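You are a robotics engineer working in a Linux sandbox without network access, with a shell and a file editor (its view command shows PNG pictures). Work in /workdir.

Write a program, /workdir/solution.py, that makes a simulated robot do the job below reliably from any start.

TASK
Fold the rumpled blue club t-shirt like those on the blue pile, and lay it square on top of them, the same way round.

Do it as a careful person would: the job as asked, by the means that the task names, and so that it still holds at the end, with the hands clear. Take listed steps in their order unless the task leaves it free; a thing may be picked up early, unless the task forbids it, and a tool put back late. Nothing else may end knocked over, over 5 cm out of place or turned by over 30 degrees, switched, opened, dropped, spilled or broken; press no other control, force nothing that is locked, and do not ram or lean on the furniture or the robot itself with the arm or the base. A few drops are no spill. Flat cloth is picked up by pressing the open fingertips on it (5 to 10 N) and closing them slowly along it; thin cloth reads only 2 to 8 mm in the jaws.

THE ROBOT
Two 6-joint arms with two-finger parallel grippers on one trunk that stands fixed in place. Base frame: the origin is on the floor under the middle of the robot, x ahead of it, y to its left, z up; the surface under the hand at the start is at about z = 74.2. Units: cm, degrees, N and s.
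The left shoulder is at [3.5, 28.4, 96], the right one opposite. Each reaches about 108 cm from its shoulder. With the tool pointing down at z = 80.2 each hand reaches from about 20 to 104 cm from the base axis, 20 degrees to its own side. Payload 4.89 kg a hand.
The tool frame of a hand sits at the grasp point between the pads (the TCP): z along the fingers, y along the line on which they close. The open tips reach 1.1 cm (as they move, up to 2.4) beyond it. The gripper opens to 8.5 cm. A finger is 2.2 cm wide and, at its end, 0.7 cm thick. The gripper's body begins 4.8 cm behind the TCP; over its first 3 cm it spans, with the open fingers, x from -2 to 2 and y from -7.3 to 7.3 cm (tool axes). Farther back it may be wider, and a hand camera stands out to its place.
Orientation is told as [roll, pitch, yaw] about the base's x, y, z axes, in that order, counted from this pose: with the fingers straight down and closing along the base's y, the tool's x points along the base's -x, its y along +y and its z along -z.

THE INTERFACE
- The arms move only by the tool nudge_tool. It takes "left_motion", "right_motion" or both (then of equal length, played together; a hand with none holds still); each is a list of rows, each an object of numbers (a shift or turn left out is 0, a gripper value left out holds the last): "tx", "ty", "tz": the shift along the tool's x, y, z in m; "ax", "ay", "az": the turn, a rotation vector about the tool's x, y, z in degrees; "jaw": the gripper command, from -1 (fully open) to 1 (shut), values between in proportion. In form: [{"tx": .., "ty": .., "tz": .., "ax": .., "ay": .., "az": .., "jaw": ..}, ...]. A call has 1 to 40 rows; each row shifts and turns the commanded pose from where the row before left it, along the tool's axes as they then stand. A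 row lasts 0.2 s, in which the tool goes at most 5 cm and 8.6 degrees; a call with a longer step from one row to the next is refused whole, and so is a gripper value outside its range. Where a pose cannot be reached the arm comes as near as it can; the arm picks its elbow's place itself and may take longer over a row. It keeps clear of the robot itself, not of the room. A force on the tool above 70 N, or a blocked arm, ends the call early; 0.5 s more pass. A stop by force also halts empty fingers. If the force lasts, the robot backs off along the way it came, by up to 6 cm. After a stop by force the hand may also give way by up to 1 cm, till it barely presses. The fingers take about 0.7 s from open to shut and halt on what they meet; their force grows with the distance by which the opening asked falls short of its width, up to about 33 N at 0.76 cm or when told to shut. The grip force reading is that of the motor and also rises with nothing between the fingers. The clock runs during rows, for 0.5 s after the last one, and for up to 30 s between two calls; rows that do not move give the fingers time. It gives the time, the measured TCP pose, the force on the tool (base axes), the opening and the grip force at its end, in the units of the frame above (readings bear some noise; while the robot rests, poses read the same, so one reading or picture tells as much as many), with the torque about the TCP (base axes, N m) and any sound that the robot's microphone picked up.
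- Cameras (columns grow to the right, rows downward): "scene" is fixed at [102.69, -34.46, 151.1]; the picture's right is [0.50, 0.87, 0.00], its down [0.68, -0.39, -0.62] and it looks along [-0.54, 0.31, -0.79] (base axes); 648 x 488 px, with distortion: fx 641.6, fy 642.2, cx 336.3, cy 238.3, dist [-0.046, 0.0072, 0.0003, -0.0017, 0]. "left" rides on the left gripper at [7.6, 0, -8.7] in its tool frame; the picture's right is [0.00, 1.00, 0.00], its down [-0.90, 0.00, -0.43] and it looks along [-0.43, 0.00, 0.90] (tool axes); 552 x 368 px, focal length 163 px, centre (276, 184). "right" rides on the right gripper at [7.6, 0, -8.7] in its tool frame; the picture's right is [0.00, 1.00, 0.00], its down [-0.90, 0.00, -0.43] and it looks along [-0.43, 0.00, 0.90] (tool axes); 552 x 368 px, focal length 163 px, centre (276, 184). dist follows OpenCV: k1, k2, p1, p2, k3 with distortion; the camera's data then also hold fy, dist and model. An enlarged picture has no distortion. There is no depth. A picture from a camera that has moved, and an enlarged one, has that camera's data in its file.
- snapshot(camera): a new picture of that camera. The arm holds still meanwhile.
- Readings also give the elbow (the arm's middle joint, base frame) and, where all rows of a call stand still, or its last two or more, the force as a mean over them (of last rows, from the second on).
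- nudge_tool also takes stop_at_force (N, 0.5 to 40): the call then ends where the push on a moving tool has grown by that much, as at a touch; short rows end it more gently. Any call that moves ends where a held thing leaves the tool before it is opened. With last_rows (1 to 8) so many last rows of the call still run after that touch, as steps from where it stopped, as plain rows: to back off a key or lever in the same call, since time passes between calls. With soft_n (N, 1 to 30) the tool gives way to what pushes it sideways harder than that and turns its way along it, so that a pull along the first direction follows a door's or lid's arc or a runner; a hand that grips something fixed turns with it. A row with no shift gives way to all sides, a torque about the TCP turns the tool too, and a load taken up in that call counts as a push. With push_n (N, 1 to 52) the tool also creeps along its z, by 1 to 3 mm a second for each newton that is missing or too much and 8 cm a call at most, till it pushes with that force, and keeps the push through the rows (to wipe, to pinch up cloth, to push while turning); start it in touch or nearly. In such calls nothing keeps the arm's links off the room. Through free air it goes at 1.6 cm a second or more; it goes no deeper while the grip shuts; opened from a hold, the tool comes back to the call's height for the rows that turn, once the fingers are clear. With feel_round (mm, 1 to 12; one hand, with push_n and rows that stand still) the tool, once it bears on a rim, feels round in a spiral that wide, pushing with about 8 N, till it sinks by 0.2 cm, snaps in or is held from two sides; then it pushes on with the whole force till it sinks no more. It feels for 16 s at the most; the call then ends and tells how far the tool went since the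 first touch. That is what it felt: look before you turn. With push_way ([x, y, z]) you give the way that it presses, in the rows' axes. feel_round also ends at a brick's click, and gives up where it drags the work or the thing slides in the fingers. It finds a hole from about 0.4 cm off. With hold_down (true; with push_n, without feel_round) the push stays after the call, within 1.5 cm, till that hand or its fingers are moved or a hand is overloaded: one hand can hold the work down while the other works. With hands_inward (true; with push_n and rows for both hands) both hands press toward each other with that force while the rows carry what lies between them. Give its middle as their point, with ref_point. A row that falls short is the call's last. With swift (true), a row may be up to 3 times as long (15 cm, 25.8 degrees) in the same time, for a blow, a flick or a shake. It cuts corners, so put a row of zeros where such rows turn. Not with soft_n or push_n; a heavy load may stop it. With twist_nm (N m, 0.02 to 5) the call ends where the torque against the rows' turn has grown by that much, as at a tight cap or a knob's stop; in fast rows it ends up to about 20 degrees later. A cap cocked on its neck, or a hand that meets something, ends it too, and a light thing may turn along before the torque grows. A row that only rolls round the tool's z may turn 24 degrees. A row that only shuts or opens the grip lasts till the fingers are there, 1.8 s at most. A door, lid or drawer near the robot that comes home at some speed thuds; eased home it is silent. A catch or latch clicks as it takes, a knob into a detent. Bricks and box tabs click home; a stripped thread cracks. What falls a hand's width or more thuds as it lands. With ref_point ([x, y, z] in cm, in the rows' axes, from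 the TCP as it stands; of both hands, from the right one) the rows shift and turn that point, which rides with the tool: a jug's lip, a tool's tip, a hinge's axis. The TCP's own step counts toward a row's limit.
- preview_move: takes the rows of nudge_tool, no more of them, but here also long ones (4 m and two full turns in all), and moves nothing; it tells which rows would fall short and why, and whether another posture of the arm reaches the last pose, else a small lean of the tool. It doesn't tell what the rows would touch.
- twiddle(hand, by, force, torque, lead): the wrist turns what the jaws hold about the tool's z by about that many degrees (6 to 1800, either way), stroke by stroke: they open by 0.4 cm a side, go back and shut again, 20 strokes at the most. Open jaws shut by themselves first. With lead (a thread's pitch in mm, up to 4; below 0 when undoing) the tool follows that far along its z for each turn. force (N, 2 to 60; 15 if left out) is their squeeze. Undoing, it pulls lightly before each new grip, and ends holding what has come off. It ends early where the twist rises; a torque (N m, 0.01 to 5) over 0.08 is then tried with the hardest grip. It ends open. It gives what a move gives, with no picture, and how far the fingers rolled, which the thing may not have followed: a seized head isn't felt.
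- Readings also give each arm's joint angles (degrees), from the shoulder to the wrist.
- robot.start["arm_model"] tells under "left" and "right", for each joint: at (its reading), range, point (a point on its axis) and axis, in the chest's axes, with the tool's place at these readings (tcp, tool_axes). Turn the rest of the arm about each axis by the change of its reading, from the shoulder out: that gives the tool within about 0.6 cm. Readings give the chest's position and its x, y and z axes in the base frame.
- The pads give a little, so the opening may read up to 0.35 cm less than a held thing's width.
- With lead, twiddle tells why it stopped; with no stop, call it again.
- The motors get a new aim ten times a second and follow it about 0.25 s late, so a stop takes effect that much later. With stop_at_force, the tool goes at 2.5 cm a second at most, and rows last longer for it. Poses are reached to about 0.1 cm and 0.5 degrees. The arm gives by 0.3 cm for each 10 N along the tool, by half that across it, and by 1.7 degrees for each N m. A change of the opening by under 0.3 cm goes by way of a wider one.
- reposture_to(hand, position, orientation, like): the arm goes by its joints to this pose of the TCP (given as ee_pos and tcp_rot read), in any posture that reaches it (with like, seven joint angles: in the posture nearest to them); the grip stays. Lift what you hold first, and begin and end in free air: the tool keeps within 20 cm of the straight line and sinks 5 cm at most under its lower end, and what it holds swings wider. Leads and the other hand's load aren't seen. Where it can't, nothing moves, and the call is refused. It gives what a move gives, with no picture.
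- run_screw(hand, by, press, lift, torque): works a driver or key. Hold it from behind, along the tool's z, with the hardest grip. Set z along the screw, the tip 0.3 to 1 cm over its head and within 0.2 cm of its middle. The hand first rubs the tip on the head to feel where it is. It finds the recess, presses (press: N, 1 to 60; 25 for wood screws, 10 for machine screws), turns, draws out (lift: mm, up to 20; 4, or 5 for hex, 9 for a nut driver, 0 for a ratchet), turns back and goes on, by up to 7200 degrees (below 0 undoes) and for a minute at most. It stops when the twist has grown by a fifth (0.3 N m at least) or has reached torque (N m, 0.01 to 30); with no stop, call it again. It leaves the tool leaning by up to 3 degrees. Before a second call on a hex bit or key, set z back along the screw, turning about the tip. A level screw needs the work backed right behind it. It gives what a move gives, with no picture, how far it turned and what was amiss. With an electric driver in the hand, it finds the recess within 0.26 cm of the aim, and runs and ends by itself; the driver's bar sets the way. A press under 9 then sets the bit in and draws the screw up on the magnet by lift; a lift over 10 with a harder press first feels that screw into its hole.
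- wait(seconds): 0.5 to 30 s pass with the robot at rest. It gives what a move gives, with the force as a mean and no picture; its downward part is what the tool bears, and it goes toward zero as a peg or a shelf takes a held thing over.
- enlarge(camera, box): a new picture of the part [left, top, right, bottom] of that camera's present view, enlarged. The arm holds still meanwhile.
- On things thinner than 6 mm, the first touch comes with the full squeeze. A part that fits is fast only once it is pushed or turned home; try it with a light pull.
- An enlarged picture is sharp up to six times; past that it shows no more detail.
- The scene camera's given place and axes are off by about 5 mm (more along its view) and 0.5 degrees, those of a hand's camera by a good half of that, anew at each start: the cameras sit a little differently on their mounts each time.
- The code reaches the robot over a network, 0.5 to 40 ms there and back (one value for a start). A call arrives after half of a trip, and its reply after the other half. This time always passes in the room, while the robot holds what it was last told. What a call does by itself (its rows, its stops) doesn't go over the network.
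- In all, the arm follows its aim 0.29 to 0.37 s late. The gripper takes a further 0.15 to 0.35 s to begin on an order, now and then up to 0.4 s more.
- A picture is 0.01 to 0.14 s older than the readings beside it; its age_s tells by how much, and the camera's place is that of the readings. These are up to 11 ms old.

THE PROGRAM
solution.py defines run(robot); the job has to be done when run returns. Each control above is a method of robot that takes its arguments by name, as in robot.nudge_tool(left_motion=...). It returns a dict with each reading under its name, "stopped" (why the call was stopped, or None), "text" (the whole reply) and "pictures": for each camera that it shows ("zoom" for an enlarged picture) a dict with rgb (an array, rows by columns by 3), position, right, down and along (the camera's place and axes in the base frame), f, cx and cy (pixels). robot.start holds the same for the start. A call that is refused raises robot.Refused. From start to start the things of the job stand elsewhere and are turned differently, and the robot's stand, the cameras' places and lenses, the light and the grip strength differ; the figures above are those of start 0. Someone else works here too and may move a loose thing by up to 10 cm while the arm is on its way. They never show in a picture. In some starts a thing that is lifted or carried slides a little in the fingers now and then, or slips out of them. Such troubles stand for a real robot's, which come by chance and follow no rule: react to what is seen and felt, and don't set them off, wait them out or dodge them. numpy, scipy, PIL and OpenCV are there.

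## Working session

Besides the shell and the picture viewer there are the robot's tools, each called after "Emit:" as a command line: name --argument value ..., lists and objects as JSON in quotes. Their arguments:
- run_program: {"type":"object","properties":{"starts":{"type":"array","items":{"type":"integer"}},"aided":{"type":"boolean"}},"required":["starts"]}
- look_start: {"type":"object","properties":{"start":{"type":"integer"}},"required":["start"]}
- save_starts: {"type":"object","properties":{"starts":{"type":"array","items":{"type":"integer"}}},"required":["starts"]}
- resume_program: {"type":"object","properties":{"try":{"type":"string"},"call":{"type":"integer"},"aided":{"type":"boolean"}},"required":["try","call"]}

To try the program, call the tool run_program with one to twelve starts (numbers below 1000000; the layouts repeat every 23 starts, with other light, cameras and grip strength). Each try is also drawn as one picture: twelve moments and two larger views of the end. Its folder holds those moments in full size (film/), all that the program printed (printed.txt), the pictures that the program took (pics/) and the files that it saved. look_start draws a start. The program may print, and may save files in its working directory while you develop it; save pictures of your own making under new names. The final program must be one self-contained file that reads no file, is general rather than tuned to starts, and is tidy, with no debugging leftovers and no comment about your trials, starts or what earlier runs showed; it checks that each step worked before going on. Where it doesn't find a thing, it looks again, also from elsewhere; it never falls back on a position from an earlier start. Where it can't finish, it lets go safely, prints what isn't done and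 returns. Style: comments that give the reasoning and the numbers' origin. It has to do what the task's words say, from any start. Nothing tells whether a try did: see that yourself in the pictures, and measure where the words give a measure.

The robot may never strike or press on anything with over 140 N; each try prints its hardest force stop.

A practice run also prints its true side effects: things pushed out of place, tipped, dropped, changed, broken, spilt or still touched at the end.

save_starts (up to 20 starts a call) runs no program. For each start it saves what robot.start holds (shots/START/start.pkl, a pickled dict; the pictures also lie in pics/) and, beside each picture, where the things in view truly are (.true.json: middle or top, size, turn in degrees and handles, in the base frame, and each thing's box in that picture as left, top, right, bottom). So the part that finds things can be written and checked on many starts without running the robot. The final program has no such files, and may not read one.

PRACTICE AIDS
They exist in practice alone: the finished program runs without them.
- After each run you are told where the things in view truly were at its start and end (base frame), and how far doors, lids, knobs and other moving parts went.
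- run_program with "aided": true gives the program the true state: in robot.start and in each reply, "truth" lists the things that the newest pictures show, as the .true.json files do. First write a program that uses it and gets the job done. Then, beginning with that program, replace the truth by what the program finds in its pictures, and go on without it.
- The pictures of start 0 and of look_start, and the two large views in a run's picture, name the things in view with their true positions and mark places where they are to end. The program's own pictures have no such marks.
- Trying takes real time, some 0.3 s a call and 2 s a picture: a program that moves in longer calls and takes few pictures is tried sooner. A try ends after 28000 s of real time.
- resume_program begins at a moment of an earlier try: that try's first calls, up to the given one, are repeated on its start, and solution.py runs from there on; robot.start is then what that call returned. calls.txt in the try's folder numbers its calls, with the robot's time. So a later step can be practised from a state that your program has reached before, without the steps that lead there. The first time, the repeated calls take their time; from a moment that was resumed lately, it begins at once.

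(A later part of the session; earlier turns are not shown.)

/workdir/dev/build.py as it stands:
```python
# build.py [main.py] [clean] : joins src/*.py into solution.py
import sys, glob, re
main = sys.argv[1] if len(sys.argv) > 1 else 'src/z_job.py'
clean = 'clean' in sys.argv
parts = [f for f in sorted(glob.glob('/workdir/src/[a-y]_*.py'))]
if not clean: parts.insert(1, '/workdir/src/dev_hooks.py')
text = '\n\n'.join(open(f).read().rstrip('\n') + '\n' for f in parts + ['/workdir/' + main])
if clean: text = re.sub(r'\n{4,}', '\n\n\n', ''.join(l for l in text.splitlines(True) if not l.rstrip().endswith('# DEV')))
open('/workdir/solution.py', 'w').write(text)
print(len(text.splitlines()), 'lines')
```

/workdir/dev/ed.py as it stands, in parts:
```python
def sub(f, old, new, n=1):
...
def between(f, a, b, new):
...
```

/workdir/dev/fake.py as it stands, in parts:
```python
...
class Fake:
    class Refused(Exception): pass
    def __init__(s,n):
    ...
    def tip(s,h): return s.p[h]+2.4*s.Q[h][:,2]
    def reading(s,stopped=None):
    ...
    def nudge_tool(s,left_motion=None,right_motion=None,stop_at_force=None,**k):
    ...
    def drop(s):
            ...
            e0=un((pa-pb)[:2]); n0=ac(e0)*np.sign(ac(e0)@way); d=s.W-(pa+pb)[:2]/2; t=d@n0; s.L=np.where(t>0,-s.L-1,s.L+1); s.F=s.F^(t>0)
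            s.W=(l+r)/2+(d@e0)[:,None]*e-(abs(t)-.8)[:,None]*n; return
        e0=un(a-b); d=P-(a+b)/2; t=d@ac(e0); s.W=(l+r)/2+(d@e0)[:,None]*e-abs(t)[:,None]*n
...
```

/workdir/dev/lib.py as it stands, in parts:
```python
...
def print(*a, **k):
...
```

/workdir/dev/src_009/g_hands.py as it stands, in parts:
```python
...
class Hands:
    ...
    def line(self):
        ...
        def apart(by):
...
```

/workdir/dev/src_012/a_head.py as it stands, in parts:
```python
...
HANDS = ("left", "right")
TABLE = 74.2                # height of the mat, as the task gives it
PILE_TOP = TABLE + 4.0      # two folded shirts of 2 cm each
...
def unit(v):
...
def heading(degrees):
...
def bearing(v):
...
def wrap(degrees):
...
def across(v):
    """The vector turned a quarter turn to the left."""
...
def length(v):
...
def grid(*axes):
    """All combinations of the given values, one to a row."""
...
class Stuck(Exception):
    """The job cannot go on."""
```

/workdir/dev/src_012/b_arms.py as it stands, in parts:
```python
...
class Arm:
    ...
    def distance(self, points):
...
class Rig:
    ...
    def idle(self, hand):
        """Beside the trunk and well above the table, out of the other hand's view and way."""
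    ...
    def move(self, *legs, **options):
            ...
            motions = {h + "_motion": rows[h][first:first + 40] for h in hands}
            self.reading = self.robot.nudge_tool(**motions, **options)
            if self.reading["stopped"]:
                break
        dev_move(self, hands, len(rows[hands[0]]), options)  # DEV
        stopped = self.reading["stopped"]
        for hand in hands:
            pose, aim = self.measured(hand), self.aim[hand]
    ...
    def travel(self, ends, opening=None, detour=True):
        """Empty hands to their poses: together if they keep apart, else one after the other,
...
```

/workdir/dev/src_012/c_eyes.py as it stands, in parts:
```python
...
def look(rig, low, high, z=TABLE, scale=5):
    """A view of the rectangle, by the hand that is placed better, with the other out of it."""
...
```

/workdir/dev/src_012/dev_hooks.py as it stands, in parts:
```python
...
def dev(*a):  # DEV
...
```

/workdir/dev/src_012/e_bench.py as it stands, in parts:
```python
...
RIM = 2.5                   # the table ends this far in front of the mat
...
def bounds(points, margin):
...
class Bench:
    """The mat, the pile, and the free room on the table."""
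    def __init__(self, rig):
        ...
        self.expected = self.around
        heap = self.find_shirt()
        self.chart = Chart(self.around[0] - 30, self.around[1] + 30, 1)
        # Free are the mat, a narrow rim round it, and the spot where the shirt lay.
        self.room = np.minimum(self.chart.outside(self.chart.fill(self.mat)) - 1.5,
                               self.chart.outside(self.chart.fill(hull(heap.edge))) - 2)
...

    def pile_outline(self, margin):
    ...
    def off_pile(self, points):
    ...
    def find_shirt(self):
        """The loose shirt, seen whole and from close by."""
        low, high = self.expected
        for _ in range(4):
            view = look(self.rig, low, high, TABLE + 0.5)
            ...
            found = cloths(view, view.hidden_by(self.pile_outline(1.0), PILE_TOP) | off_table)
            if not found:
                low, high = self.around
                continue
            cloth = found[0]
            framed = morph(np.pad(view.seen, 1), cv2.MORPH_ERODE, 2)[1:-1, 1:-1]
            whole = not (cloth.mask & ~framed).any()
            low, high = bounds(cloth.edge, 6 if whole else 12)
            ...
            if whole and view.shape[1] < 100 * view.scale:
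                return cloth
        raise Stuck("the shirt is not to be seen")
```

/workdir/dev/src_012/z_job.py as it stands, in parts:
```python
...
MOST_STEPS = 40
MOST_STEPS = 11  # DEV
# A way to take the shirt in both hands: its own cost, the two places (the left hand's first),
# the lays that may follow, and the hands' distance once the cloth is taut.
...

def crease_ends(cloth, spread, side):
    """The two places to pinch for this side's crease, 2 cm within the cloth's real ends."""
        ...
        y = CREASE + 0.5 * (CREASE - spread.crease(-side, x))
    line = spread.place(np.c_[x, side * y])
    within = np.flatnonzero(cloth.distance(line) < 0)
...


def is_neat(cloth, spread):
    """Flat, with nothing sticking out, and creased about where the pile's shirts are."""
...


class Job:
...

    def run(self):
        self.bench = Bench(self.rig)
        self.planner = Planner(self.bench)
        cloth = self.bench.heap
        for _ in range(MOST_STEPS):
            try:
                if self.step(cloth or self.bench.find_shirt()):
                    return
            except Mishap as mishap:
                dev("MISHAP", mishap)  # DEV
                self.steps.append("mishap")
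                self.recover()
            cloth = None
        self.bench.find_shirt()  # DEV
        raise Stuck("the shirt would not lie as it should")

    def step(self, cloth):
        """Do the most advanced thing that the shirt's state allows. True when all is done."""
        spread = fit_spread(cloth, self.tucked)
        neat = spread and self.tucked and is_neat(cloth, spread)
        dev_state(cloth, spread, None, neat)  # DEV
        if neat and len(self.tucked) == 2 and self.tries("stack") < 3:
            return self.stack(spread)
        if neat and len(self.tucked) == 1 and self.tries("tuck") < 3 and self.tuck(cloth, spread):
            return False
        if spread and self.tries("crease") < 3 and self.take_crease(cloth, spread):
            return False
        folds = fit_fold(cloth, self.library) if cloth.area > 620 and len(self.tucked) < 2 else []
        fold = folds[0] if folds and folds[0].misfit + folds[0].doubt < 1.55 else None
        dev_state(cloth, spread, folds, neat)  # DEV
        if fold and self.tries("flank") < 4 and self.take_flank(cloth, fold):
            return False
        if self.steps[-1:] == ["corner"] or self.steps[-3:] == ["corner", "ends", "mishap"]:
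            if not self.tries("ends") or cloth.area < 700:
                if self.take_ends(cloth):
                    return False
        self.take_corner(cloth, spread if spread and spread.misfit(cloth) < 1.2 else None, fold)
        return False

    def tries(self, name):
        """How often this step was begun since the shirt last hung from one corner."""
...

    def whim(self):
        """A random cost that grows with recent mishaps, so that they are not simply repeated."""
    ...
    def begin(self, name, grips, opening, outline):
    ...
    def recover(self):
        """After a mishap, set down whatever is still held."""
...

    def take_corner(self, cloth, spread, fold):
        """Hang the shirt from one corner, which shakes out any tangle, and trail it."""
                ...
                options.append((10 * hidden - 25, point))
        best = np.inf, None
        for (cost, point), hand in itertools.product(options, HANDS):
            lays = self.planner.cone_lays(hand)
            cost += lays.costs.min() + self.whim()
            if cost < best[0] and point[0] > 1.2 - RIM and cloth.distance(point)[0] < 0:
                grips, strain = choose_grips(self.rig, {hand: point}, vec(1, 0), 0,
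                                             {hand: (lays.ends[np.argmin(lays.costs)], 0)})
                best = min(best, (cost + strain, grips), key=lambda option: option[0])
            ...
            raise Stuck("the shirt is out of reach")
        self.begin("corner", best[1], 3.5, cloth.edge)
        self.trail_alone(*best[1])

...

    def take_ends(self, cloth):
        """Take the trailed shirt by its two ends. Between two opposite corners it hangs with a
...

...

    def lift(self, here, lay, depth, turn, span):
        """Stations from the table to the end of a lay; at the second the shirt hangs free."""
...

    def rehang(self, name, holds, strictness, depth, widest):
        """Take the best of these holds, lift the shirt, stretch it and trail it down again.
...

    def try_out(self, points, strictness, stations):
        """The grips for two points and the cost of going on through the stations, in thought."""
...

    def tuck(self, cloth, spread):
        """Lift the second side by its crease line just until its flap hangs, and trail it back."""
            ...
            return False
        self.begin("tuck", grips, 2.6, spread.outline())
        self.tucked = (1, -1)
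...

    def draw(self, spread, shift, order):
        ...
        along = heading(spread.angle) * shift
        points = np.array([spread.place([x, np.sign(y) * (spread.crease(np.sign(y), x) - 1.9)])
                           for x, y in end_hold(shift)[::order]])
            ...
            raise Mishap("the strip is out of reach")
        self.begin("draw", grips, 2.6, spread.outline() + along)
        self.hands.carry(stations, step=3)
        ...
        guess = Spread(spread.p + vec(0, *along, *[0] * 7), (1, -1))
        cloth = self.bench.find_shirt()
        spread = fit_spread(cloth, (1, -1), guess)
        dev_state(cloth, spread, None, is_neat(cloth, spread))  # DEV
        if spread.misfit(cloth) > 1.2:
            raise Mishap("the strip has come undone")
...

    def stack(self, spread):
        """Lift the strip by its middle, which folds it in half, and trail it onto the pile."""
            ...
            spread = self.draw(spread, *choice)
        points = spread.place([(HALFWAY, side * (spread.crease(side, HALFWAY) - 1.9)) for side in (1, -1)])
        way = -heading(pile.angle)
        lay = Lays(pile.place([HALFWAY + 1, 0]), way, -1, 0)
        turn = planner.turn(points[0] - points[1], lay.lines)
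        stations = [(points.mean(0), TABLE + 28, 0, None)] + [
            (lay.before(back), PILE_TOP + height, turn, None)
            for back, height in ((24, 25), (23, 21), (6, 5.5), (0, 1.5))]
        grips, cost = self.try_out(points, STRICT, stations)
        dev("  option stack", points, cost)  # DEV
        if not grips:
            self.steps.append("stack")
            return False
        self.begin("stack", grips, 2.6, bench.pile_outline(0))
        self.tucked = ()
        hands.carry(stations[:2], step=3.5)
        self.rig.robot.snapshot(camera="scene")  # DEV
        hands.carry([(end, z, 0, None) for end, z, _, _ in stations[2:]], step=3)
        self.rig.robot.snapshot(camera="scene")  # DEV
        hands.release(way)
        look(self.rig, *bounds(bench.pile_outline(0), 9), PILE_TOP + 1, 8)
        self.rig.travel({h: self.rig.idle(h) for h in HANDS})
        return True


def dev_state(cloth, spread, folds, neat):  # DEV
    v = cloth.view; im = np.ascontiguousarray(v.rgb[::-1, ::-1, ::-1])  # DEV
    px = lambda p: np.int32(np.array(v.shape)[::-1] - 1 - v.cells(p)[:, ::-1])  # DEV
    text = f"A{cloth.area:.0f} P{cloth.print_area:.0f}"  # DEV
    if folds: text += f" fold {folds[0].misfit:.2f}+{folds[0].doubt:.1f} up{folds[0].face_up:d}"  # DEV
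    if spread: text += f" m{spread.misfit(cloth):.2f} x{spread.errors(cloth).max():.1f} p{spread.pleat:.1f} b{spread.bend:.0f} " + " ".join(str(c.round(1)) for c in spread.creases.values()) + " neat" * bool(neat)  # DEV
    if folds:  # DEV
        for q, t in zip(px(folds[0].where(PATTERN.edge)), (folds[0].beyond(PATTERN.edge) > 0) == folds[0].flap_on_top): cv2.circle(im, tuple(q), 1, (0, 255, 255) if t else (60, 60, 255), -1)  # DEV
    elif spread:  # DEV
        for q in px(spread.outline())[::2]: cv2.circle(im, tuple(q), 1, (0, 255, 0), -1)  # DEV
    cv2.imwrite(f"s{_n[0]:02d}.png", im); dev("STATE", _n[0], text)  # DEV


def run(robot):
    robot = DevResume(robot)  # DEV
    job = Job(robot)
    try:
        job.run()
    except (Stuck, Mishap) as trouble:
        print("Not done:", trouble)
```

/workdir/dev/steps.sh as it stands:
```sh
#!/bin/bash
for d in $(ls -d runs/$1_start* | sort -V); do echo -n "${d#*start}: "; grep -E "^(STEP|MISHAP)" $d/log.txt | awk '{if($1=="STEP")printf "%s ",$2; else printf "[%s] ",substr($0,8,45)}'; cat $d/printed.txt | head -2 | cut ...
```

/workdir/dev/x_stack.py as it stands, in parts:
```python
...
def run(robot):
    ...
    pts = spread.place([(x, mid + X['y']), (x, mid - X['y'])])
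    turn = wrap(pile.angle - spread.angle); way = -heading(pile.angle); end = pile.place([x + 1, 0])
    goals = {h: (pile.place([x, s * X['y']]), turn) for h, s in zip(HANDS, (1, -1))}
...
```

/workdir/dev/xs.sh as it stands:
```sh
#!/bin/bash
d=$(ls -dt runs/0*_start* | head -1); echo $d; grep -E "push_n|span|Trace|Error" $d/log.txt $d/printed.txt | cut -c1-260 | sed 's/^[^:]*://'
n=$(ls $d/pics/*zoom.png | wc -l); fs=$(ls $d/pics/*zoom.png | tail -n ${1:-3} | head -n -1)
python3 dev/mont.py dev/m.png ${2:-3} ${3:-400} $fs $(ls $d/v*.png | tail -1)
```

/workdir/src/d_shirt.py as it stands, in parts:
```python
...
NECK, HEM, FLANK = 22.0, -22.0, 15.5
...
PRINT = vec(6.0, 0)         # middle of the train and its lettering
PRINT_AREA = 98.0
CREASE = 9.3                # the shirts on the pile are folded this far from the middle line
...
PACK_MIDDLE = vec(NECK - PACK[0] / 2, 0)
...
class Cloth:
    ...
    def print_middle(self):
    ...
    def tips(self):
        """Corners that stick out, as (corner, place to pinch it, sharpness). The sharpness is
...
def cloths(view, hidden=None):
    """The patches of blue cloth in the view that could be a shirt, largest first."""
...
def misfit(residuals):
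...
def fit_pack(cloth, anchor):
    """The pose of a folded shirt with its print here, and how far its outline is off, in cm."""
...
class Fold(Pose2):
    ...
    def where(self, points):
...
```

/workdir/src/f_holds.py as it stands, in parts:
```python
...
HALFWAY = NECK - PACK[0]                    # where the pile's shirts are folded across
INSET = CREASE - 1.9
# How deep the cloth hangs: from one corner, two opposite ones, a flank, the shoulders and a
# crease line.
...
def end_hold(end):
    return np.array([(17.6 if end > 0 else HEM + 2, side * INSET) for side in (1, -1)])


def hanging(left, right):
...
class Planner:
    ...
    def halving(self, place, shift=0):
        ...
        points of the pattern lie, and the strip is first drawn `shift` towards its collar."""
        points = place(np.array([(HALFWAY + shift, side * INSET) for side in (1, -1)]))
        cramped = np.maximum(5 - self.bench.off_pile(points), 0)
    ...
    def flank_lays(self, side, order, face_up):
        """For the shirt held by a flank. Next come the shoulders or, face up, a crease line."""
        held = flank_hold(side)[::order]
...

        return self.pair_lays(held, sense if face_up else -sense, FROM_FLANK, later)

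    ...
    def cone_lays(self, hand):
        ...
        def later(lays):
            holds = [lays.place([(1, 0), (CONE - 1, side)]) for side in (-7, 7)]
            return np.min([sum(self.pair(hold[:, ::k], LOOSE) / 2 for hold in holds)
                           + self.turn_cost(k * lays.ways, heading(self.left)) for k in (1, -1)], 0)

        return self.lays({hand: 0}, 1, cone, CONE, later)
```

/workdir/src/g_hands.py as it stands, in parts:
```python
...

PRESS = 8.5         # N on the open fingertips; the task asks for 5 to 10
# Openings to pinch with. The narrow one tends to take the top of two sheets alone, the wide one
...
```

```bash
cd /workdir; sed -i "s/end = pile.place(\[x + 1, 0\])/end = pile.place([x + X['end'], 0])/" dev/x_stack.py; echo '{"y":7.0,"open":5.0,"press":8.5,"more":0,"end":2.4,"path":[[23,20],[6,5.5],[0,1.5]]}' > dev/x.json; python3 dev/build.py dev/x_stack.py
```

```text
1478 lines
```

Emit:
resume_program --try "012_start19" --call 63 --aided true

```text
start 19: the program ran to its end; ended at 184 s after 12 calls; force stops 0; side effects: none; picture: runs/015_start19/film.png
truly, at the start (base frame, cm): blue club t-shirt middle [72.8, 36.7, 76.2]; folded blue t-shirt middle [50.4, 13.2, 77.1], turned -44.0 degrees; folded blue t-shirt middle [50.8, 14.2, 75.0], turned -46.0 degrees
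truly, at the end (base frame, cm): blue club t-shirt middle [49.7, 14.1, 79.0]; folded blue t-shirt middle [50.4, 13.2, 77.1], turned -44.0 degrees; folded blue t-shirt middle [50.8, 14.2, 75.0], turned -46.0 degrees
```

```bash
cd /workdir; bash dev/xs.sh
```

```text
runs/015_start19
   [ 167.0 real    50] n=7 {'push_n': 8.5}   | l [18.3, -4.0, 74.6, -72.9, 2.8, -9.8] err 0.4 F [0.2, 1.5, 11.2] w0.5 g14.1 | r [22.2, -16.2, 74.6, 106.9, -2.5, 9.4] err 0.5 F [1.0, 0.8, 8.9] w0.33 g23.1
```

View /workdir/dev/m.png

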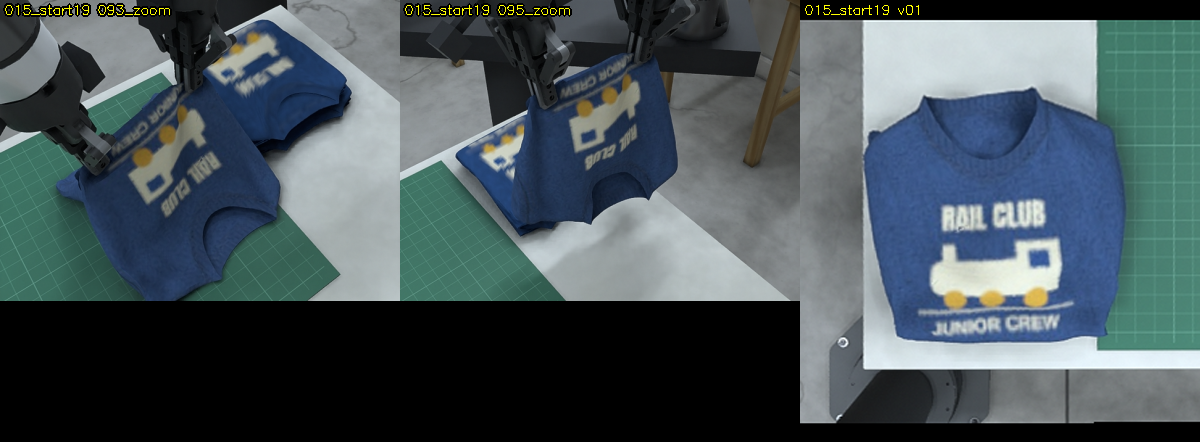

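```bash
cd /workdir; cat > /tmp/e.py <<'E'
import sys; sys.path.insert(0,'/workdir/dev')
from ed import *
sub('g_hands.py','PRESS = 8.5 ','PRESS = 8.0 ')
between('f_holds.py','''        """For the shirt held by a flank.''','''        return self.pair_lays(held, sense if face_up''','''        """For the shirt held by a flank. Face up, a crease line is taken next, or else the
        shoulders; face down, the shoulders or a flank."""
        held = flank_hold(side)[::order]
        hang, sense = hanging(*held)

        def later(lays):
            place = lambda points: lays.place(hang(points))
            shoulders = 4 + np.min([self.then(place(shoulder_hold()[::k]), STRICT, self.shoulder_lays(k))
                                    for k in (1, -1)], 0)
            if face_up:
                crease = self.creasing(place)
                return crease + 0.25 * np.clip(shoulders - crease, 0, 15)
            return np.min([shoulders, *(
                10 + self.then(place(flank_hold(s)[::k]), LOOSE, self.flank_lays(s, k, True))
                for s, k in itertools.product((1, -1), repeat=2))], 0)

''')
sub('f_holds.py','INSET = CREASE - 1.9\n','''# A tucked flap swings until its weight hangs beneath the pinch, so the strip is lifted this far
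# within its creases.
INSET = 4.2
''')
sub('f_holds.py','side * INSET) for side in (1, -1)])\n\n','side * (CREASE - 2.5)) for side in (1, -1)])\n\n')
sub('f_holds.py','(HALFWAY + shift, side * INSET)','(HALFWAY + shift, side * (CREASE - INSET + 0.5))')
# one hand alone stays over the table
sub('f_holds.py','''            return np.min([sum(self.pair(hold[:, ::k], LOOSE) / 2 for hold in holds)
                           + self.turn_cost(k * lays.ways, heading(self.left)) for k in (1, -1)], 0)
''','''            costs = np.min([sum(self.pair(hold[:, ::k], LOOSE) / 2 for hold in holds)
                            + self.turn_cost(k * lays.ways, heading(self.left)) for k in (1, -1)], 0)
            # Should it slip from that one hand, it is to fall on the table.
            nearest = np.minimum(lays.ends, lays.ends - (CONE + 5) * lays.ways)[:, 0]
            return costs + np.maximum(6 - nearest, 0)
''')
sub('b_arms.py','''            self.reading = self.robot.nudge_tool(**motions, **options)
            if self.reading["stopped"]:
''','''            try:
                self.reading = self.robot.nudge_tool(**motions, **options)
            except self.robot.Refused as refusal:
                self.reading = dict(self.reading, stopped=f"refused: {refusal}")
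            if self.reading["stopped"]:
''')
sub('e_bench.py','''        """The loose shirt, seen whole and from close by."""
        low, high = self.expected
        for _ in range(4):''','''        """The loose shirt, seen whole and from close by; None if none lies beside the pile."""
        low, high = self.expected
        cloth = None
        for _ in range(4):''')
sub('e_bench.py','''            if not found:
                low, high = self.around
                continue
''','''            if not found:
                if low is self.around[0]:
                    return None
                low, high = self.around
                continue
''')
sub('e_bench.py','''                return cloth
        raise Stuck("the shirt is not to be seen")''','''                break
        return cloth

    def look_at_pile(self):
        """The cloth on the pile, seen at the height of a third shirt, or None."""
        view = look(self.rig, *bounds(self.pile_outline(0), 9), PILE_TOP + 1.5, 6)
        middle = self.pile.place(PACK_MIDDLE)
        return min(cloths(view), key=lambda cloth: cloth.distance(middle)[0], default=None)

    def lies_square(self, cloth):
        """Whether this cloth on the pile shows one print where the pile's was, turned the same
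        way, with little hanging over and little of the pile left bare."""
        if cloth is None or not 0.6 < cloth.print_area / PRINT_AREA < 1.3:
            return False
        pose, off = fit_pack(cloth, cloth.print_middle())
        turn = abs(wrap(pose.angle - self.pile.angle))
        shift = length(pose.place(PACK_MIDDLE) - self.pile.place(PACK_MIDDLE))
        misplaced = length(cloth.print_middle() - self.pile.place(PRINT))
        overhang = np.mean(self.off_pile(cloth.points) > 2) * cloth.area
        dev("SQUARE turn", turn, "shift", shift, "print", misplaced, "off", off, "overhang", overhang, "area", cloth.area)  # DEV
        return turn < 8 and shift < 2.2 and misplaced < 3 and overhang < 15''')
sub('e_bench.py','''        heap = self.find_shirt()
''','''        heap = self.find_shirt()
        if heap is None:
            raise Stuck("the rumpled shirt is not to be seen")
''')

between('z_job.py','# A way to take the shirt','def crease_ends','''# What differs between the ways to hang the shirt from both hands: how much it matters that the
# jaws close across the hands' line, their opening, how deep the cloth hangs, and the most that
# the hands can be apart.
Kind = collections.namedtuple("Kind", "name strictness opening depth widest")
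BY_ENDS = Kind("ends", LOOSE, NARROW, DIAGONAL + 2, 53)
BY_FLANK = Kind("flank", LOOSE, NARROW, FROM_FLANK, 38)
BY_SHOULDERS = Kind("shoulders", STRICT, NARROW, FROM_SHOULDERS, 27)
BY_CREASE = Kind("crease", STRICT, WIDE, FROM_CREASE, 40)
# One such hold: its own cost, the two places (the left hand's first), the lays that may follow,
# the hands' distance once the cloth is taut, and the sides that will then lie tucked under.
Hold = collections.namedtuple("Hold", "kind cost points lays span tucked", defaults=[()])


def landmark(cloth, shape, point):
    """Where to pinch the corner of the real cloth that is nearest to this corner of the fitted
    shape, and whether another layer is in the way (see Fold.overlap)."""
    place = shape.where(point)
    out = unit(place - shape.where(0.9 * point))
    near = cloth.near(place, 6)
    if not len(near):
        return place, 2
    overlap = shape.overlap(point)
    if not overlap or cloth.distance(place)[0] > -3.5:
        corner = near[np.argmax(near @ out - 0.5 * np.abs((near - place) @ across(out)))]
        place = cloth.near(corner, 3.4).mean(0)
    return place, overlap


def within_edge(cloth, line):
    """The point 2 cm before this line, of points 0.2 cm apart, last leaves the cloth."""
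    inside = np.flatnonzero(cloth.distance(line) < 0)
    return line[inside[-1] - 10] if len(inside) > 10 else None


''')
between('z_job.py','''    line = spread.place(np.c_[x, side * y])''','def is_neat','''    line = spread.place(np.c_[x, side * (y - 0.3)])     # the soft fold bulges by that much
    if np.sum(cloth.distance(line) < 0) > 100:
        return np.array([within_edge(cloth, line), within_edge(cloth, line[::-1])])


''')
between('z_job.py','    def run(self):','    def tries(','''    def run(self):
        self.bench = Bench(self.rig)
        self.planner = Planner(self.bench)
        cloth = self.bench.heap
        for _ in range(MOST_STEPS):
            try:
                if self.step(cloth or self.bench.find_shirt()):
                    return
            except Mishap as mishap:
                dev("MISHAP", mishap)  # DEV
                self.steps.append("mishap")
                self.recover()
            cloth = None
        self.bench.find_shirt()  # DEV
        raise Stuck("the shirt would not lie as it should")

    def step(self, cloth):
        """Do the most advanced thing that the shirt's state allows. True when all is done."""
        if cloth is None:
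            return self.unstack()
        spread = fit_spread(cloth, self.tucked)
        neat = spread and self.tucked and is_neat(cloth, spread)
        dev_state(cloth, spread, None, neat)  # DEV
        if neat and len(self.tucked) == 2 and self.tries("stack") < 3:
            return self.stack(spread)
        if neat and len(self.tucked) == 1 and self.tries("tuck") < 3 and self.tuck(cloth, spread):
            return False
        if spread and spread.misfit(cloth) > 2.1:
            spread = None
        holds = []
        if spread and spread.face_up and self.tries("crease") < 3:
            holds += self.crease_holds(cloth, spread)
        if spread and not self.tucked and self.tries("shoulders") < 2:
            holds += self.shoulder_holds(cloth, spread)
        folds = fit_fold(cloth, self.library) if cloth.area > 620 and len(self.tucked) < 2 else []
        dev_state(cloth, spread, folds, neat)  # DEV
        shapes = [(fold.misfit + fold.doubt, fold) for fold in folds[:1]]
        shapes += [(spread.misfit(cloth) + 0.2, spread)] if spread else []
        off, shape = min(shapes, key=lambda pair: pair[0], default=(np.inf, None))
        if off < 1.55 and self.tries("flank") < 4:
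            holds += self.flank_holds(cloth, shape)
        if self.rehang(holds):
            return False
        if self.steps[-1:] == ["corner"] or self.steps[-3:] == ["corner", "ends", "mishap"]:
            if (not self.tries("ends") or cloth.area < 700) and self.rehang(self.end_holds(cloth)):
                return False
        self.take_corner(cloth, shape if off < 1.55 else None)
        return False

''')
between('z_job.py','    def take_corner(','        best = np.inf, None\n        for (cost, point), hand','''    def take_corner(self, cloth, shape):
        """Hang the shirt from one corner, which shakes out any tangle, and trail it."""
        options = [(-40 * sharp + self.chance.uniform(0, self.steps.count("corner")), point)
                   for _, point, sharp in cloth.tips()]
        for side in (1, -1) if shape else ():   # from a hem corner the opposite cuff hangs lowest
            point, overlap = landmark(cloth, shape, CORNER * [1, side])
            options.append((10 * overlap - 27, point))
        self.take_best_corner([option for option in options if cloth.distance(option[1])[0] < 0], cloth)

    def take_best_corner(self, options, cloth):
''')
sub('z_job.py',' and cloth.distance(point)[0] < 0:\n                grips, strain',':\n                grips, strain')
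sub('z_job.py','best[1], 3.5, cloth.edge)','best[1], NARROW, cloth.edge)')
between('z_job.py','    def take_ends(','    def lift(','''    def end_holds(self, cloth):
        """The trailed shirt by its two ends. Between two opposite corners it hangs with a single
        fold, which can be recognised."""
        return [Hold(BY_ENDS, -length(a[0] - b[0]) - 15 * (a[2] + b[2]), np.array([a[1], b[1]]),
                     self.planner.ends_lays(sense), ENDS_SPAN)
                for a, b in itertools.permutations(cloth.tips(), 2) for sense in (1, -1)
                if length(a[0] - b[0]) > 28]

    def flank_holds(self, cloth, shape):
        """By the cuff and the hem corner of one side. No cloth lies beyond that line, so the
        shirt hangs in one layer and can be laid flat, either side up."""
        holds = []
        for side in (1, -1):
            points, overlaps = zip(*(landmark(cloth, shape, point) for point in flank_hold(side)))
            if max(overlaps) < 2 and length(points[0] - points[1]) > 20:
                true_side = side if shape.face_up else -side
                holds += [Hold(BY_FLANK, 25 + 8 * sum(overlaps) + (0 if up else 3), np.array(points)[::order],
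                               self.planner.flank_lays(true_side, order, up), length(CUFF - CORNER))
                          for order in (1, -1) for up in (True, False)]
        return holds

    def shoulder_holds(self, cloth, spread):
        """By the shoulders. The body is a tube; hanging thus, it loses any twist."""
        x = np.arange(8, NECK + 2, 0.2)
        points = [within_edge(cloth, spread.place(np.c_[x, np.full_like(x, y)]))
                  for _, y in shoulder_hold()[::1 if spread.face_up else -1]]
        if any(point is None or spread.misfit(cloth, point) > 1.2 for point in points):
            return []
        eager = -25 * (START % 2 and not self.tries("shoulders"))  # DEV
        return [Hold(BY_SHOULDERS, 12
                     + eager  # DEV
                     , np.array(points)[::order], self.planner.shoulder_lays(order),
                     2 * SHOULDER[1]) for order in (1, -1)]

    def crease_holds(self, cloth, spread):
        """The face-up shirt by the line of its first crease. That draws out any pleat, and as
        it is trailed down again the flap comes to lie underneath."""
        holds = []
        for side in {1, -1} - set(spread.creases):
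            points = crease_ends(cloth, spread, side)
            doubt = np.array([np.inf] if points is None else [spread.misfit(cloth, p) for p in points])
            if doubt.max() < 1.0:
                cost = 15 * np.maximum(doubt - 0.4, 0).sum() + 15 * max(self.tries("crease") - 1, 0)
                holds += [Hold(BY_CREASE, cost, points[::order], self.planner.crease_lays(side, order),
                               length(points[0] - points[1]), (side,)) for order in (1, -1)]
        return holds

''')
between('z_job.py','    def rehang(','    def try_out(','''    def rehang(self, holds):
        """Take the best of these holds, lift the shirt, stretch it and trail it down again.
        False if none is within reach."""
        planner, hands = self.planner, self.hands
        options = []
        for hold in holds:
            if hold.points[:, 0].min() > 1.2 - RIM:
                pinch = planner.pair(hold.points[None], hold.kind.strictness)[0]
                costs = (hold.lays.costs + hold.cost + self.whim()
                         + planner.turn_cost(hold.points[0] - hold.points[1], hold.lays.lines))
                options += [(costs[k] + min(pinch, 15), costs[k], hold, hold.lays.some(k))
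                            for k in np.argsort(costs)[:2]]
        best = np.inf, None
        for estimate, cost, hold, lay in sorted(options, key=lambda option: option[0])[:14]:
            if estimate < best[0] - 1:
                turn = planner.turn(hold.points[0] - hold.points[1], lay.lines)
                grips, strain = self.try_out(hold.points, hold.kind.strictness, self.lift(
                    hold.points.mean(0), lay, hold.kind.depth, turn, hold.span))
                dev("  option", hold.kind.name, hold.points, "own", float(hold.cost), "lay", lay.costs, lay.ends, bearing(lay.ways), "turn", turn, "estimate", estimate - cost, "strain", strain)  # DEV
                if cost + strain < best[0] and strain < 45:
                    best = cost + strain, (grips, hold, lay)
        if best[1] is None:
            return False
        grips, hold, lay = best[1]
        name, _, opening, depth, widest = hold.kind
        self.begin(name, grips, opening, lay.place(grid([-2, depth + 2], [-26, 26])))
        self.tucked = ()
        stations = lambda: self.lift(hands.middle(), lay, depth, planner.turn(hands.bar(), lay.lines), None)
        hands.carry(stations()[:2])
        hands.stretch(widest)
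        hands.carry(stations()[2:])
        self.tucked = hold.tucked
        hands.release(lay.ways)
        return True

''')
sub('z_job.py','self.begin("tuck", grips, 2.6,','self.begin("tuck", grips, WIDE,')
sub('z_job.py','self.begin("draw", grips, 2.6,','self.begin("draw", grips, WIDE,')
sub('z_job.py','(spread.crease(np.sign(y), x) - 1.9)','(spread.crease(np.sign(y), x) - 2.5)')
sub('z_job.py','''        cloth = self.bench.find_shirt()
        spread = fit_spread(cloth, (1, -1), guess)
        dev_state(cloth, spread, None, is_neat(cloth, spread))  # DEV
        if spread.misfit(cloth) > 1.2:''','''        cloth = self.bench.find_shirt()
        spread = cloth and fit_spread(cloth, (1, -1), guess)
        dev_state(cloth, spread, None, is_neat(cloth, spread))  # DEV
        if not spread or spread.misfit(cloth) > 1.2:''')
between('z_job.py','''        points = spread.place([(HALFWAY, side''','def dev_state','''        way = -heading(pile.angle)
        lay = Lays(pile.place([HALFWAY + WIDE / 2, 0]), way, -1, 0)
        turn = planner.turn(heading(spread.angle + 90), lay.lines)
        # Clear of the table, over the pile's far end, and then forward as fast as down.
        stations = [(spread.place([HALFWAY, 0]), TABLE + 27, 0, None)] + [
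            (lay.before(back), PILE_TOP + height, turn, None)
            for back, height in ((24, 24), (23, 20), (6, 5.5), (0, 1.5))]
        options = []
        for inset in (INSET, INSET - 0.6, INSET - 1.2):     # the arms may need more room
            points = spread.place([(HALFWAY, side * (spread.crease(side, HALFWAY) - inset)) for side in (1, -1)])
            grips, cost = self.try_out(points, 3 * STRICT, stations)
            options.append((cost + 10 * (INSET - inset), grips))
            dev("  option stack", points, cost)  # DEV
            if cost < 6:
                break
        _, grips = min(options, key=lambda option: option[0])
        if not grips:
            self.steps.append("stack")
            return False
        self.begin("stack", grips, WIDE, bench.pile_outline(0))
        self.tucked = ()
        hands.carry(stations[:2], step=3.5)
        hands.carry([(end, z, 0, None) for end, z, _, _ in stations[2:]], step=3)
        hands.release(way)
        return bench.lies_square(bench.look_at_pile()) or self.unstack()

    def unstack(self):
        """Take a shirt that lies badly on the pile off again, to start afresh."""
        bench = self.bench
        cloth = bench.look_at_pile()
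        if cloth is None or self.steps.count("unstack") == 3:
            raise Stuck("the shirt does not lie square on the pile")
        self.steps.append("unstack")
        dev("STEP unstack")  # DEV
        if START < 1000: raise Stuck("DEV: not square")  # DEV
        # Where it overhangs, the cloth is surely the loose shirt; else its middle is tried.
        places = [bench.pile.place(PACK_MIDDLE + [x, 0]) for x in (0, 6)]
        options = [(2 * max(-bench.off_pile(p), 0) ** 0.5, p) for p in places + [tip[1] for tip in cloth.tips()]
                   if not -2 < bench.off_pile(p) < 4]
        self.take_best_corner(options, cloth)
        return False

    def finish(self):
        """Let go of whatever is held, and clear the hands."""
        try:
            self.recover()
            self.rig.travel({h: self.rig.idle(h) for h in HANDS})
        except (Stuck, Mishap) as trouble:
            print("The hands could not be cleared:", trouble)


''')
sub('z_job.py','''        print("Not done:", trouble)''','''        print("The shirt is not folded and stacked:", trouble)
    job.finish()''')
sub('z_job.py','MOST_STEPS = 11  # DEV','MOST_STEPS = 12  # DEV')
sub('z_job.py','''if spread: text += f" m{''','''if spread: text += f" {'U' if spread.face_up else 'D'}{''')
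E
python3 /tmp/e.py; python3 dev/build.py; sed -i 's/class Refused(Exception): pass/class Refused(Exception): pass/' dev/fake.py; (python3 dev/fake.py 0 1 2 3 4 5 > /tmp/f1.txt 2>&1 & python3 dev/fake.py 7 9 10 13 14 19 > /tmp/f2.txt 2>&1; wait); cat /tmp/f1.txt /tmp/f2.txt | cut -c1-260
```

```text
1886 lines
0 147s cpu6 gap3 corner ends flank crease tuck stack ['STACK [-0.8  4.4] [-0.6 -4.6] True']
1 194s cpu7 gap4 corner ends flank shoulders flank crease tuck stack ['STACK [-0.2  4. ] [-0.6 -5.2] True']
2 173s cpu5 gap2 corner ends flank crease tuck draw stack ['DRAW', 'STACK [-0.4  5.4] [-1.2 -4.4] True']
3 143s cpu6 gap3 corner ends flank crease tuck stack ['STACK [-0.6  4.4] [-0.6 -4. ] True']
4 175s cpu5 gap2 corner ends flank crease tuck draw stack ['DRAW', 'STACK [-0.4  6.8] [-1.6 -5.8] True']
The shirt is not folded and stacked: the shirt would not lie as it should
5 294s cpu10 gap5 corner ends flank shoulders flank shoulders flank flank corner ends shoulders flank []
7 190s cpu7 gap0 corner ends flank shoulders flank crease tuck stack ['STACK [-0.6  4.2] [-0.6 -5.2] True']
9 147s cpu6 gap3 corner ends flank crease tuck stack ['STACK [-0.   3.6] [-0.6 -5. ] True']
The shirt is not folded and stacked: the shirt would not lie as it should
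10 261s cpu9 gap4 corner ends flank crease tuck corner ends flank crease tuck corner ends []
13 192s cpu9 gap3 corner ends flank shoulders flank crease tuck stack ['STACK [-0.6  4.4] [-0.6 -4.2] True']
14 240s cpu8 gap3 corner ends flank shoulders flank shoulders flank crease tuck stack ['STACK [-0.4  3.8] [-0.6 -4.8] True']
The shirt is not folded and stacked: the shirt would not lie as it should
19 284s cpu9 gap5 corner ends flank shoulders flank shoulders flank flank corner ends flank shoulders []
```

```bash
cd /workdir; sed -i 's/(abs(t)-.8)\[:,None\]\*n; return/(abs(t)-1.6)[:,None]*n; return/' dev/fake.py; python3 dev/fake.py 10 12; python3 dev/build.py
```

```text
10 140s cpu6 gap4 corner ends flank crease tuck stack ['STACK [-0.6  4.6] [-0.6 -4.4] True']
12 143s cpu5 gap4 corner ends flank crease tuck stack ['STACK [-0.4  4.6] [-0.4 -4. ] True']
1886 lines
```

Emit:
run_program --starts '[46,48,50,102,60,58,51,55,59,49,99,47]' --aided true

```text
start 46: the program ran to its end; ended at 405 s after 130 calls; force stops 0; side effects: none; picture: runs/016_start46/film.png
truly, at the start (base frame, cm): blue club t-shirt middle [78.2, -9.6, 76.2]; yellow polishing cloth middle [89.4, -48.7, 75.7]; folded blue t-shirt middle [50.0, -11.3, 77.1], turned -89.0 degrees; folded blue t-shirt middle [51.0, -10.9, 75.0], turned -91.0 degrees
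truly, at the end (base frame, cm): blue club t-shirt middle [56.6, -45.8, 74.9]
The shirt is not folded and stacked: the shirt would not lie as it should

start 48: the program ran to its end; ended at 403 s after 131 calls; force stops 0; side effects: none; picture: runs/016_start48/film.png
truly, at the start (base frame, cm): blue club t-shirt middle [82.6, -22.2, 76.2]; folded blue t-shirt middle [55.0, -26.2, 77.1], turned -89.0 degrees; folded blue t-shirt middle [56.0, -25.8, 75.0], turned -91.0 degrees
truly, at the end (base frame, cm): blue club t-shirt middle [53.5, -26.0, 79.5]; brown mailer right front ear middle [28.2, 74.5, 74.1], turned to -0.0 degrees (shut 90.0, open 0.0); brown mailer right inner wall middle [35.2, 82.2, 74.1], turned to -0.0 degrees (shut 90.0, open 0.0)
truly, parts that move: brown mailer right front ear turns from 90 (shut) to 0 (open) degrees: -0 at the start, -0 to -0 on the way, -0 at the end; brown mailer right inner wall turns from 90 (shut) to 0 (open) degrees: -0 at the start, -0 to -0 on the way, -0 at the end; brown mailer right wall top turns from 90 (shut) to 0 (open) degrees: -0 at the start, -0 to -0 on the way, -0 at the end

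start 50: the program ran to its end; ended at 412 s after 132 calls; force stops 0; side effects: none; picture: runs/016_start50/film.png
truly, at the start (base frame, cm): blue club t-shirt middle [77.9, -35.0, 76.2]; folded blue t-shirt middle [50.0, -31.2, 77.1], turned -89.0 degrees; folded blue t-shirt middle [51.0, -30.8, 75.0], turned -91.0 degrees
truly, at the end (base frame, cm): blue club t-shirt middle [51.4, -64.3, 74.7]; folded blue t-shirt middle [49.9, -30.6, 77.1], turned -90.0 degrees
The shirt is not folded and stacked: the shirt would not lie as it should

start 102: the program ran to its end; ended at 212 s after 71 calls; force stops 0; side effects: none; picture: runs/016_start102/film.png
truly, at the start (base frame, cm): blue club t-shirt middle [74.1, -2.8, 76.2]; folded blue t-shirt middle [45.0, 3.7, 77.1], turned -89.0 degrees; folded blue t-shirt middle [46.0, 4.1, 75.0], turned -91.0 degrees; yellow polishing cloth middle [84.4, -33.7, 75.7]
truly, at the end (base frame, cm): blue club t-shirt middle [44.4, 3.4, 79.8]

start 60: the program ran to its end; ended at 398 s after 131 calls; force stops 0; side effects: none; picture: runs/016_start60/film.png
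truly, at the start (base frame, cm): blue club t-shirt middle [75.4, 31.8, 76.2]; folded blue t-shirt middle [53.9, 9.7, 77.1], turned -44.0 degrees; folded blue t-shirt middle [54.3, 10.7, 75.0], turned -46.0 degrees; door lever middle [82.1, 83.7, 102.1], turned to -0.0 degrees (shut 0.0, open 40.0)
truly, at the end (base frame, cm): blue club t-shirt middle [83.1, -10.6, 75.0]
truly, parts that move: door lever turns from 0 (shut) to 40 (open) degrees: -0 at the start, -0 to -0 on the way, -0 at the end
The shirt is not folded and stacked: the shirt would not lie as it should

start 58: the program ran to its end; ended at 204 s after 70 calls; force stops 0; side effects: none; picture: runs/016_start58/film.png
truly, at the start (base frame, cm): blue club t-shirt middle [73.8, 13.6, 76.3]; folded blue t-shirt middle [50.4, -0.9, 77.1], turned -44.0 degrees; folded blue t-shirt middle [50.8, 0.1, 75.0], turned -46.0 degrees; door lever middle [78.5, 73.1, 102.1], turned to -0.0 degrees (shut 0.0, open 40.0)
truly, at the end (base frame, cm): blue club t-shirt middle [49.6, -1.1, 79.3]; door middle [58.1, 93.5, 99.9], turned to 0.0 degrees (shut 0.0, open 100.0)
truly, parts that move: door lever turns from 0 (shut) to 40 (open) degrees: -0 at the start, -0 to -0 on the way, -0 at the end; door turns from 0 (shut) to 100 (open) degrees: 0 at the start, 0 to 0 on the way, 0 at the end

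start 51: the program ran to its end; ended at 399 s after 131 calls; force stops 0; side effects: none; picture: runs/016_start51/film.png
truly, at the start (base frame, cm): blue club t-shirt middle [77.8, 27.5, 76.2]; folded blue t-shirt middle [57.5, 6.2, 77.1], turned -44.0 degrees; folded blue t-shirt middle [57.9, 7.2, 75.0], turned -46.0 degrees
truly, at the end (base frame, cm): blue club t-shirt middle [57.0, 5.3, 79.0]

start 55: the program ran to its end; ended at 412 s after 137 calls; force stops 0; side effects: none; picture: runs/016_start55/film.png
truly, at the start (base frame, cm): blue club t-shirt middle [83.9, 27.3, 76.2]; folded blue t-shirt middle [61.0, 9.7, 77.1], turned -44.0 degrees; folded blue t-shirt middle [61.4, 10.7, 75.0], turned -46.0 degrees
truly, at the end (base frame, cm): blue club t-shirt middle [89.9, 12.3, 75.9]
The shirt is not folded and stacked: the shirt would not lie as it should

start 59: the program ran to its end; ended at 348 s after 115 calls; force stops 0; side effects: none; picture: runs/016_start59/film.png
truly, at the start (base frame, cm): blue club t-shirt middle [76.8, 14.0, 76.2]; folded blue t-shirt middle [50.0, 18.7, 77.1], turned -89.0 degrees; folded blue t-shirt middle [51.0, 19.1, 75.0], turned -91.0 degrees; yellow polishing cloth middle [89.4, -18.7, 75.7]
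truly, at the end (base frame, cm): blue club t-shirt middle [64.4, -20.7, 74.7]
The shirt is not folded and stacked: the shirt would not lie as it should

start 49: the program ran to its end; ended at 321 s after 103 calls; force stops 0; side effects: none; picture: runs/016_start49/film.png
truly, at the start (base frame, cm): blue club t-shirt middle [79.1, 20.0, 76.2]; folded blue t-shirt middle [53.9, 2.6, 77.1], turned -44.0 degrees; folded blue t-shirt middle [54.3, 3.6, 75.0], turned -46.0 degrees
truly, at the end (base frame, cm): blue club t-shirt middle [53.4, 1.6, 79.4]

start 99: the program ran to its end; ended at 106 s after 48 calls; force stops 0; side effects: club tee is still touched; picture: runs/016_start99/film.png
truly, at the start (base frame, cm): blue club t-shirt middle [67.7, -8.4, 76.3]; yellow polishing cloth middle [79.4, -38.7, 75.7]; folded blue t-shirt middle [40.0, -1.3, 77.1], turned -89.0 degrees; folded blue t-shirt middle [41.0, -0.9, 75.0], turned -91.0 degrees; red polishing cloth middle [77.8, -58.0, 76.1]
truly, at the end (base frame, cm): blue club t-shirt middle [28.3, -64.0, 93.0]
The shirt is not folded and stacked: the arms are blocked
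The hands could not be cleared: the arms are blocked

start 47: the program ran to its end; ended at 248 s after 82 calls; force stops 0; side effects: none; picture: runs/016_start47/film.png
truly, at the start (base frame, cm): blue club t-shirt middle [70.5, 15.1, 76.2]; folded blue t-shirt middle [50.4, -0.9, 77.1], turned -44.0 degrees; folded blue t-shirt middle [50.8, 0.1, 75.0], turned -46.0 degrees
truly, at the end (base frame, cm): blue club t-shirt middle [48.5, -1.2, 79.0]; door middle [58.1, 93.5, 99.9], turned to 0.0 degrees (shut 0.0, open 100.0); door lever middle [78.5, 73.1, 102.1], turned to -0.0 degrees (shut 0.0, open 40.0)
truly, parts that move: door turns from 0 (shut) to 100 (open) degrees: 0 at the start, 0 to 0 on the way, 0 at the end; door lever turns from 0 (shut) to 40 (open) degrees: -0 at the start, -0 to -0 on the way, -0 at the end
```

```bash
cd /workdir; bash dev/steps.sh 016; grep -H SQUARE runs/016*/log.txt | cut -c10-; python3 dev/last.py 016 3 300 48 102 58 51 49 47
```

```text
46: corner flank flank flank crease flank corner ends flank crease corner ends The shirt is not folded and stacked: the shirt would not lie as it should 
47: corner ends flank shoulders crease tuck stack 
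48: corner flank crease crease crease corner ends flank crease tuck draw stack 
49: corner ends flank flank flank crease crease tuck stack 
50: corner flank crease corner ends shoulders crease crease crease tuck corner ends The shirt is not folded and stacked: the shirt would not lie as it should 
51: corner ends flank crease tuck corner ends flank crease crease tuck stack 
55: corner ends flank flank flank shoulders crease crease crease flank shoulders corner The shirt is not folded and stacked: the shirt would not lie as it should 
58: corner ends flank crease tuck stack 
59: corner ends flank [nothing in the left hand] flank shoulders crease tuck corner ends [stopped in row 4 (right hand): the held thing] ends [stopped in row 4 (right hand): the held thing] corner ends The shirt is not folded and stacked: the shirt would not lie as it should 
60: corner ends flank shoulders crease crease tuck corner ends flank crease tuck The shirt is not folded and stacked: the shirt would not lie as it should 
99: corner ends flank [fell short] [again on the way: fell short] [again on the way: fell short] [again on the way: fell short] [again on the way: fell short] [again on the way: fell short] [again on the way: fell short] The shirt is not folded and stacked: the arms are blocked The hands could not be cleared: the arms are blocked 
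102: corner ends flank crease tuck stack 
start102/log.txt:SQUARE turn 1.7 shift 0.9 print 0.9 off 0.6 overhang 0.0 area 377.8
start47/log.txt:SQUARE turn 0.5 shift 0.5 print 1.0 off 0.6 overhang 6.2 area 440.4
start48/log.txt:SQUARE turn 3.0 shift 1.0 print 0.4 off 0.6 overhang 0.0 area 449.5
start49/log.txt:SQUARE turn 1.1 shift 0.7 print 1.2 off 0.5 overhang 5.8 area 463.8
start51/log.txt:SQUARE turn 1.6 shift 0.3 print 0.5 off 0.6 overhang 5.4 area 447.6
start58/log.txt:SQUARE turn 0.6 shift 0.1 print 0.2 off 0.8 overhang 4.9 area 434.7
```

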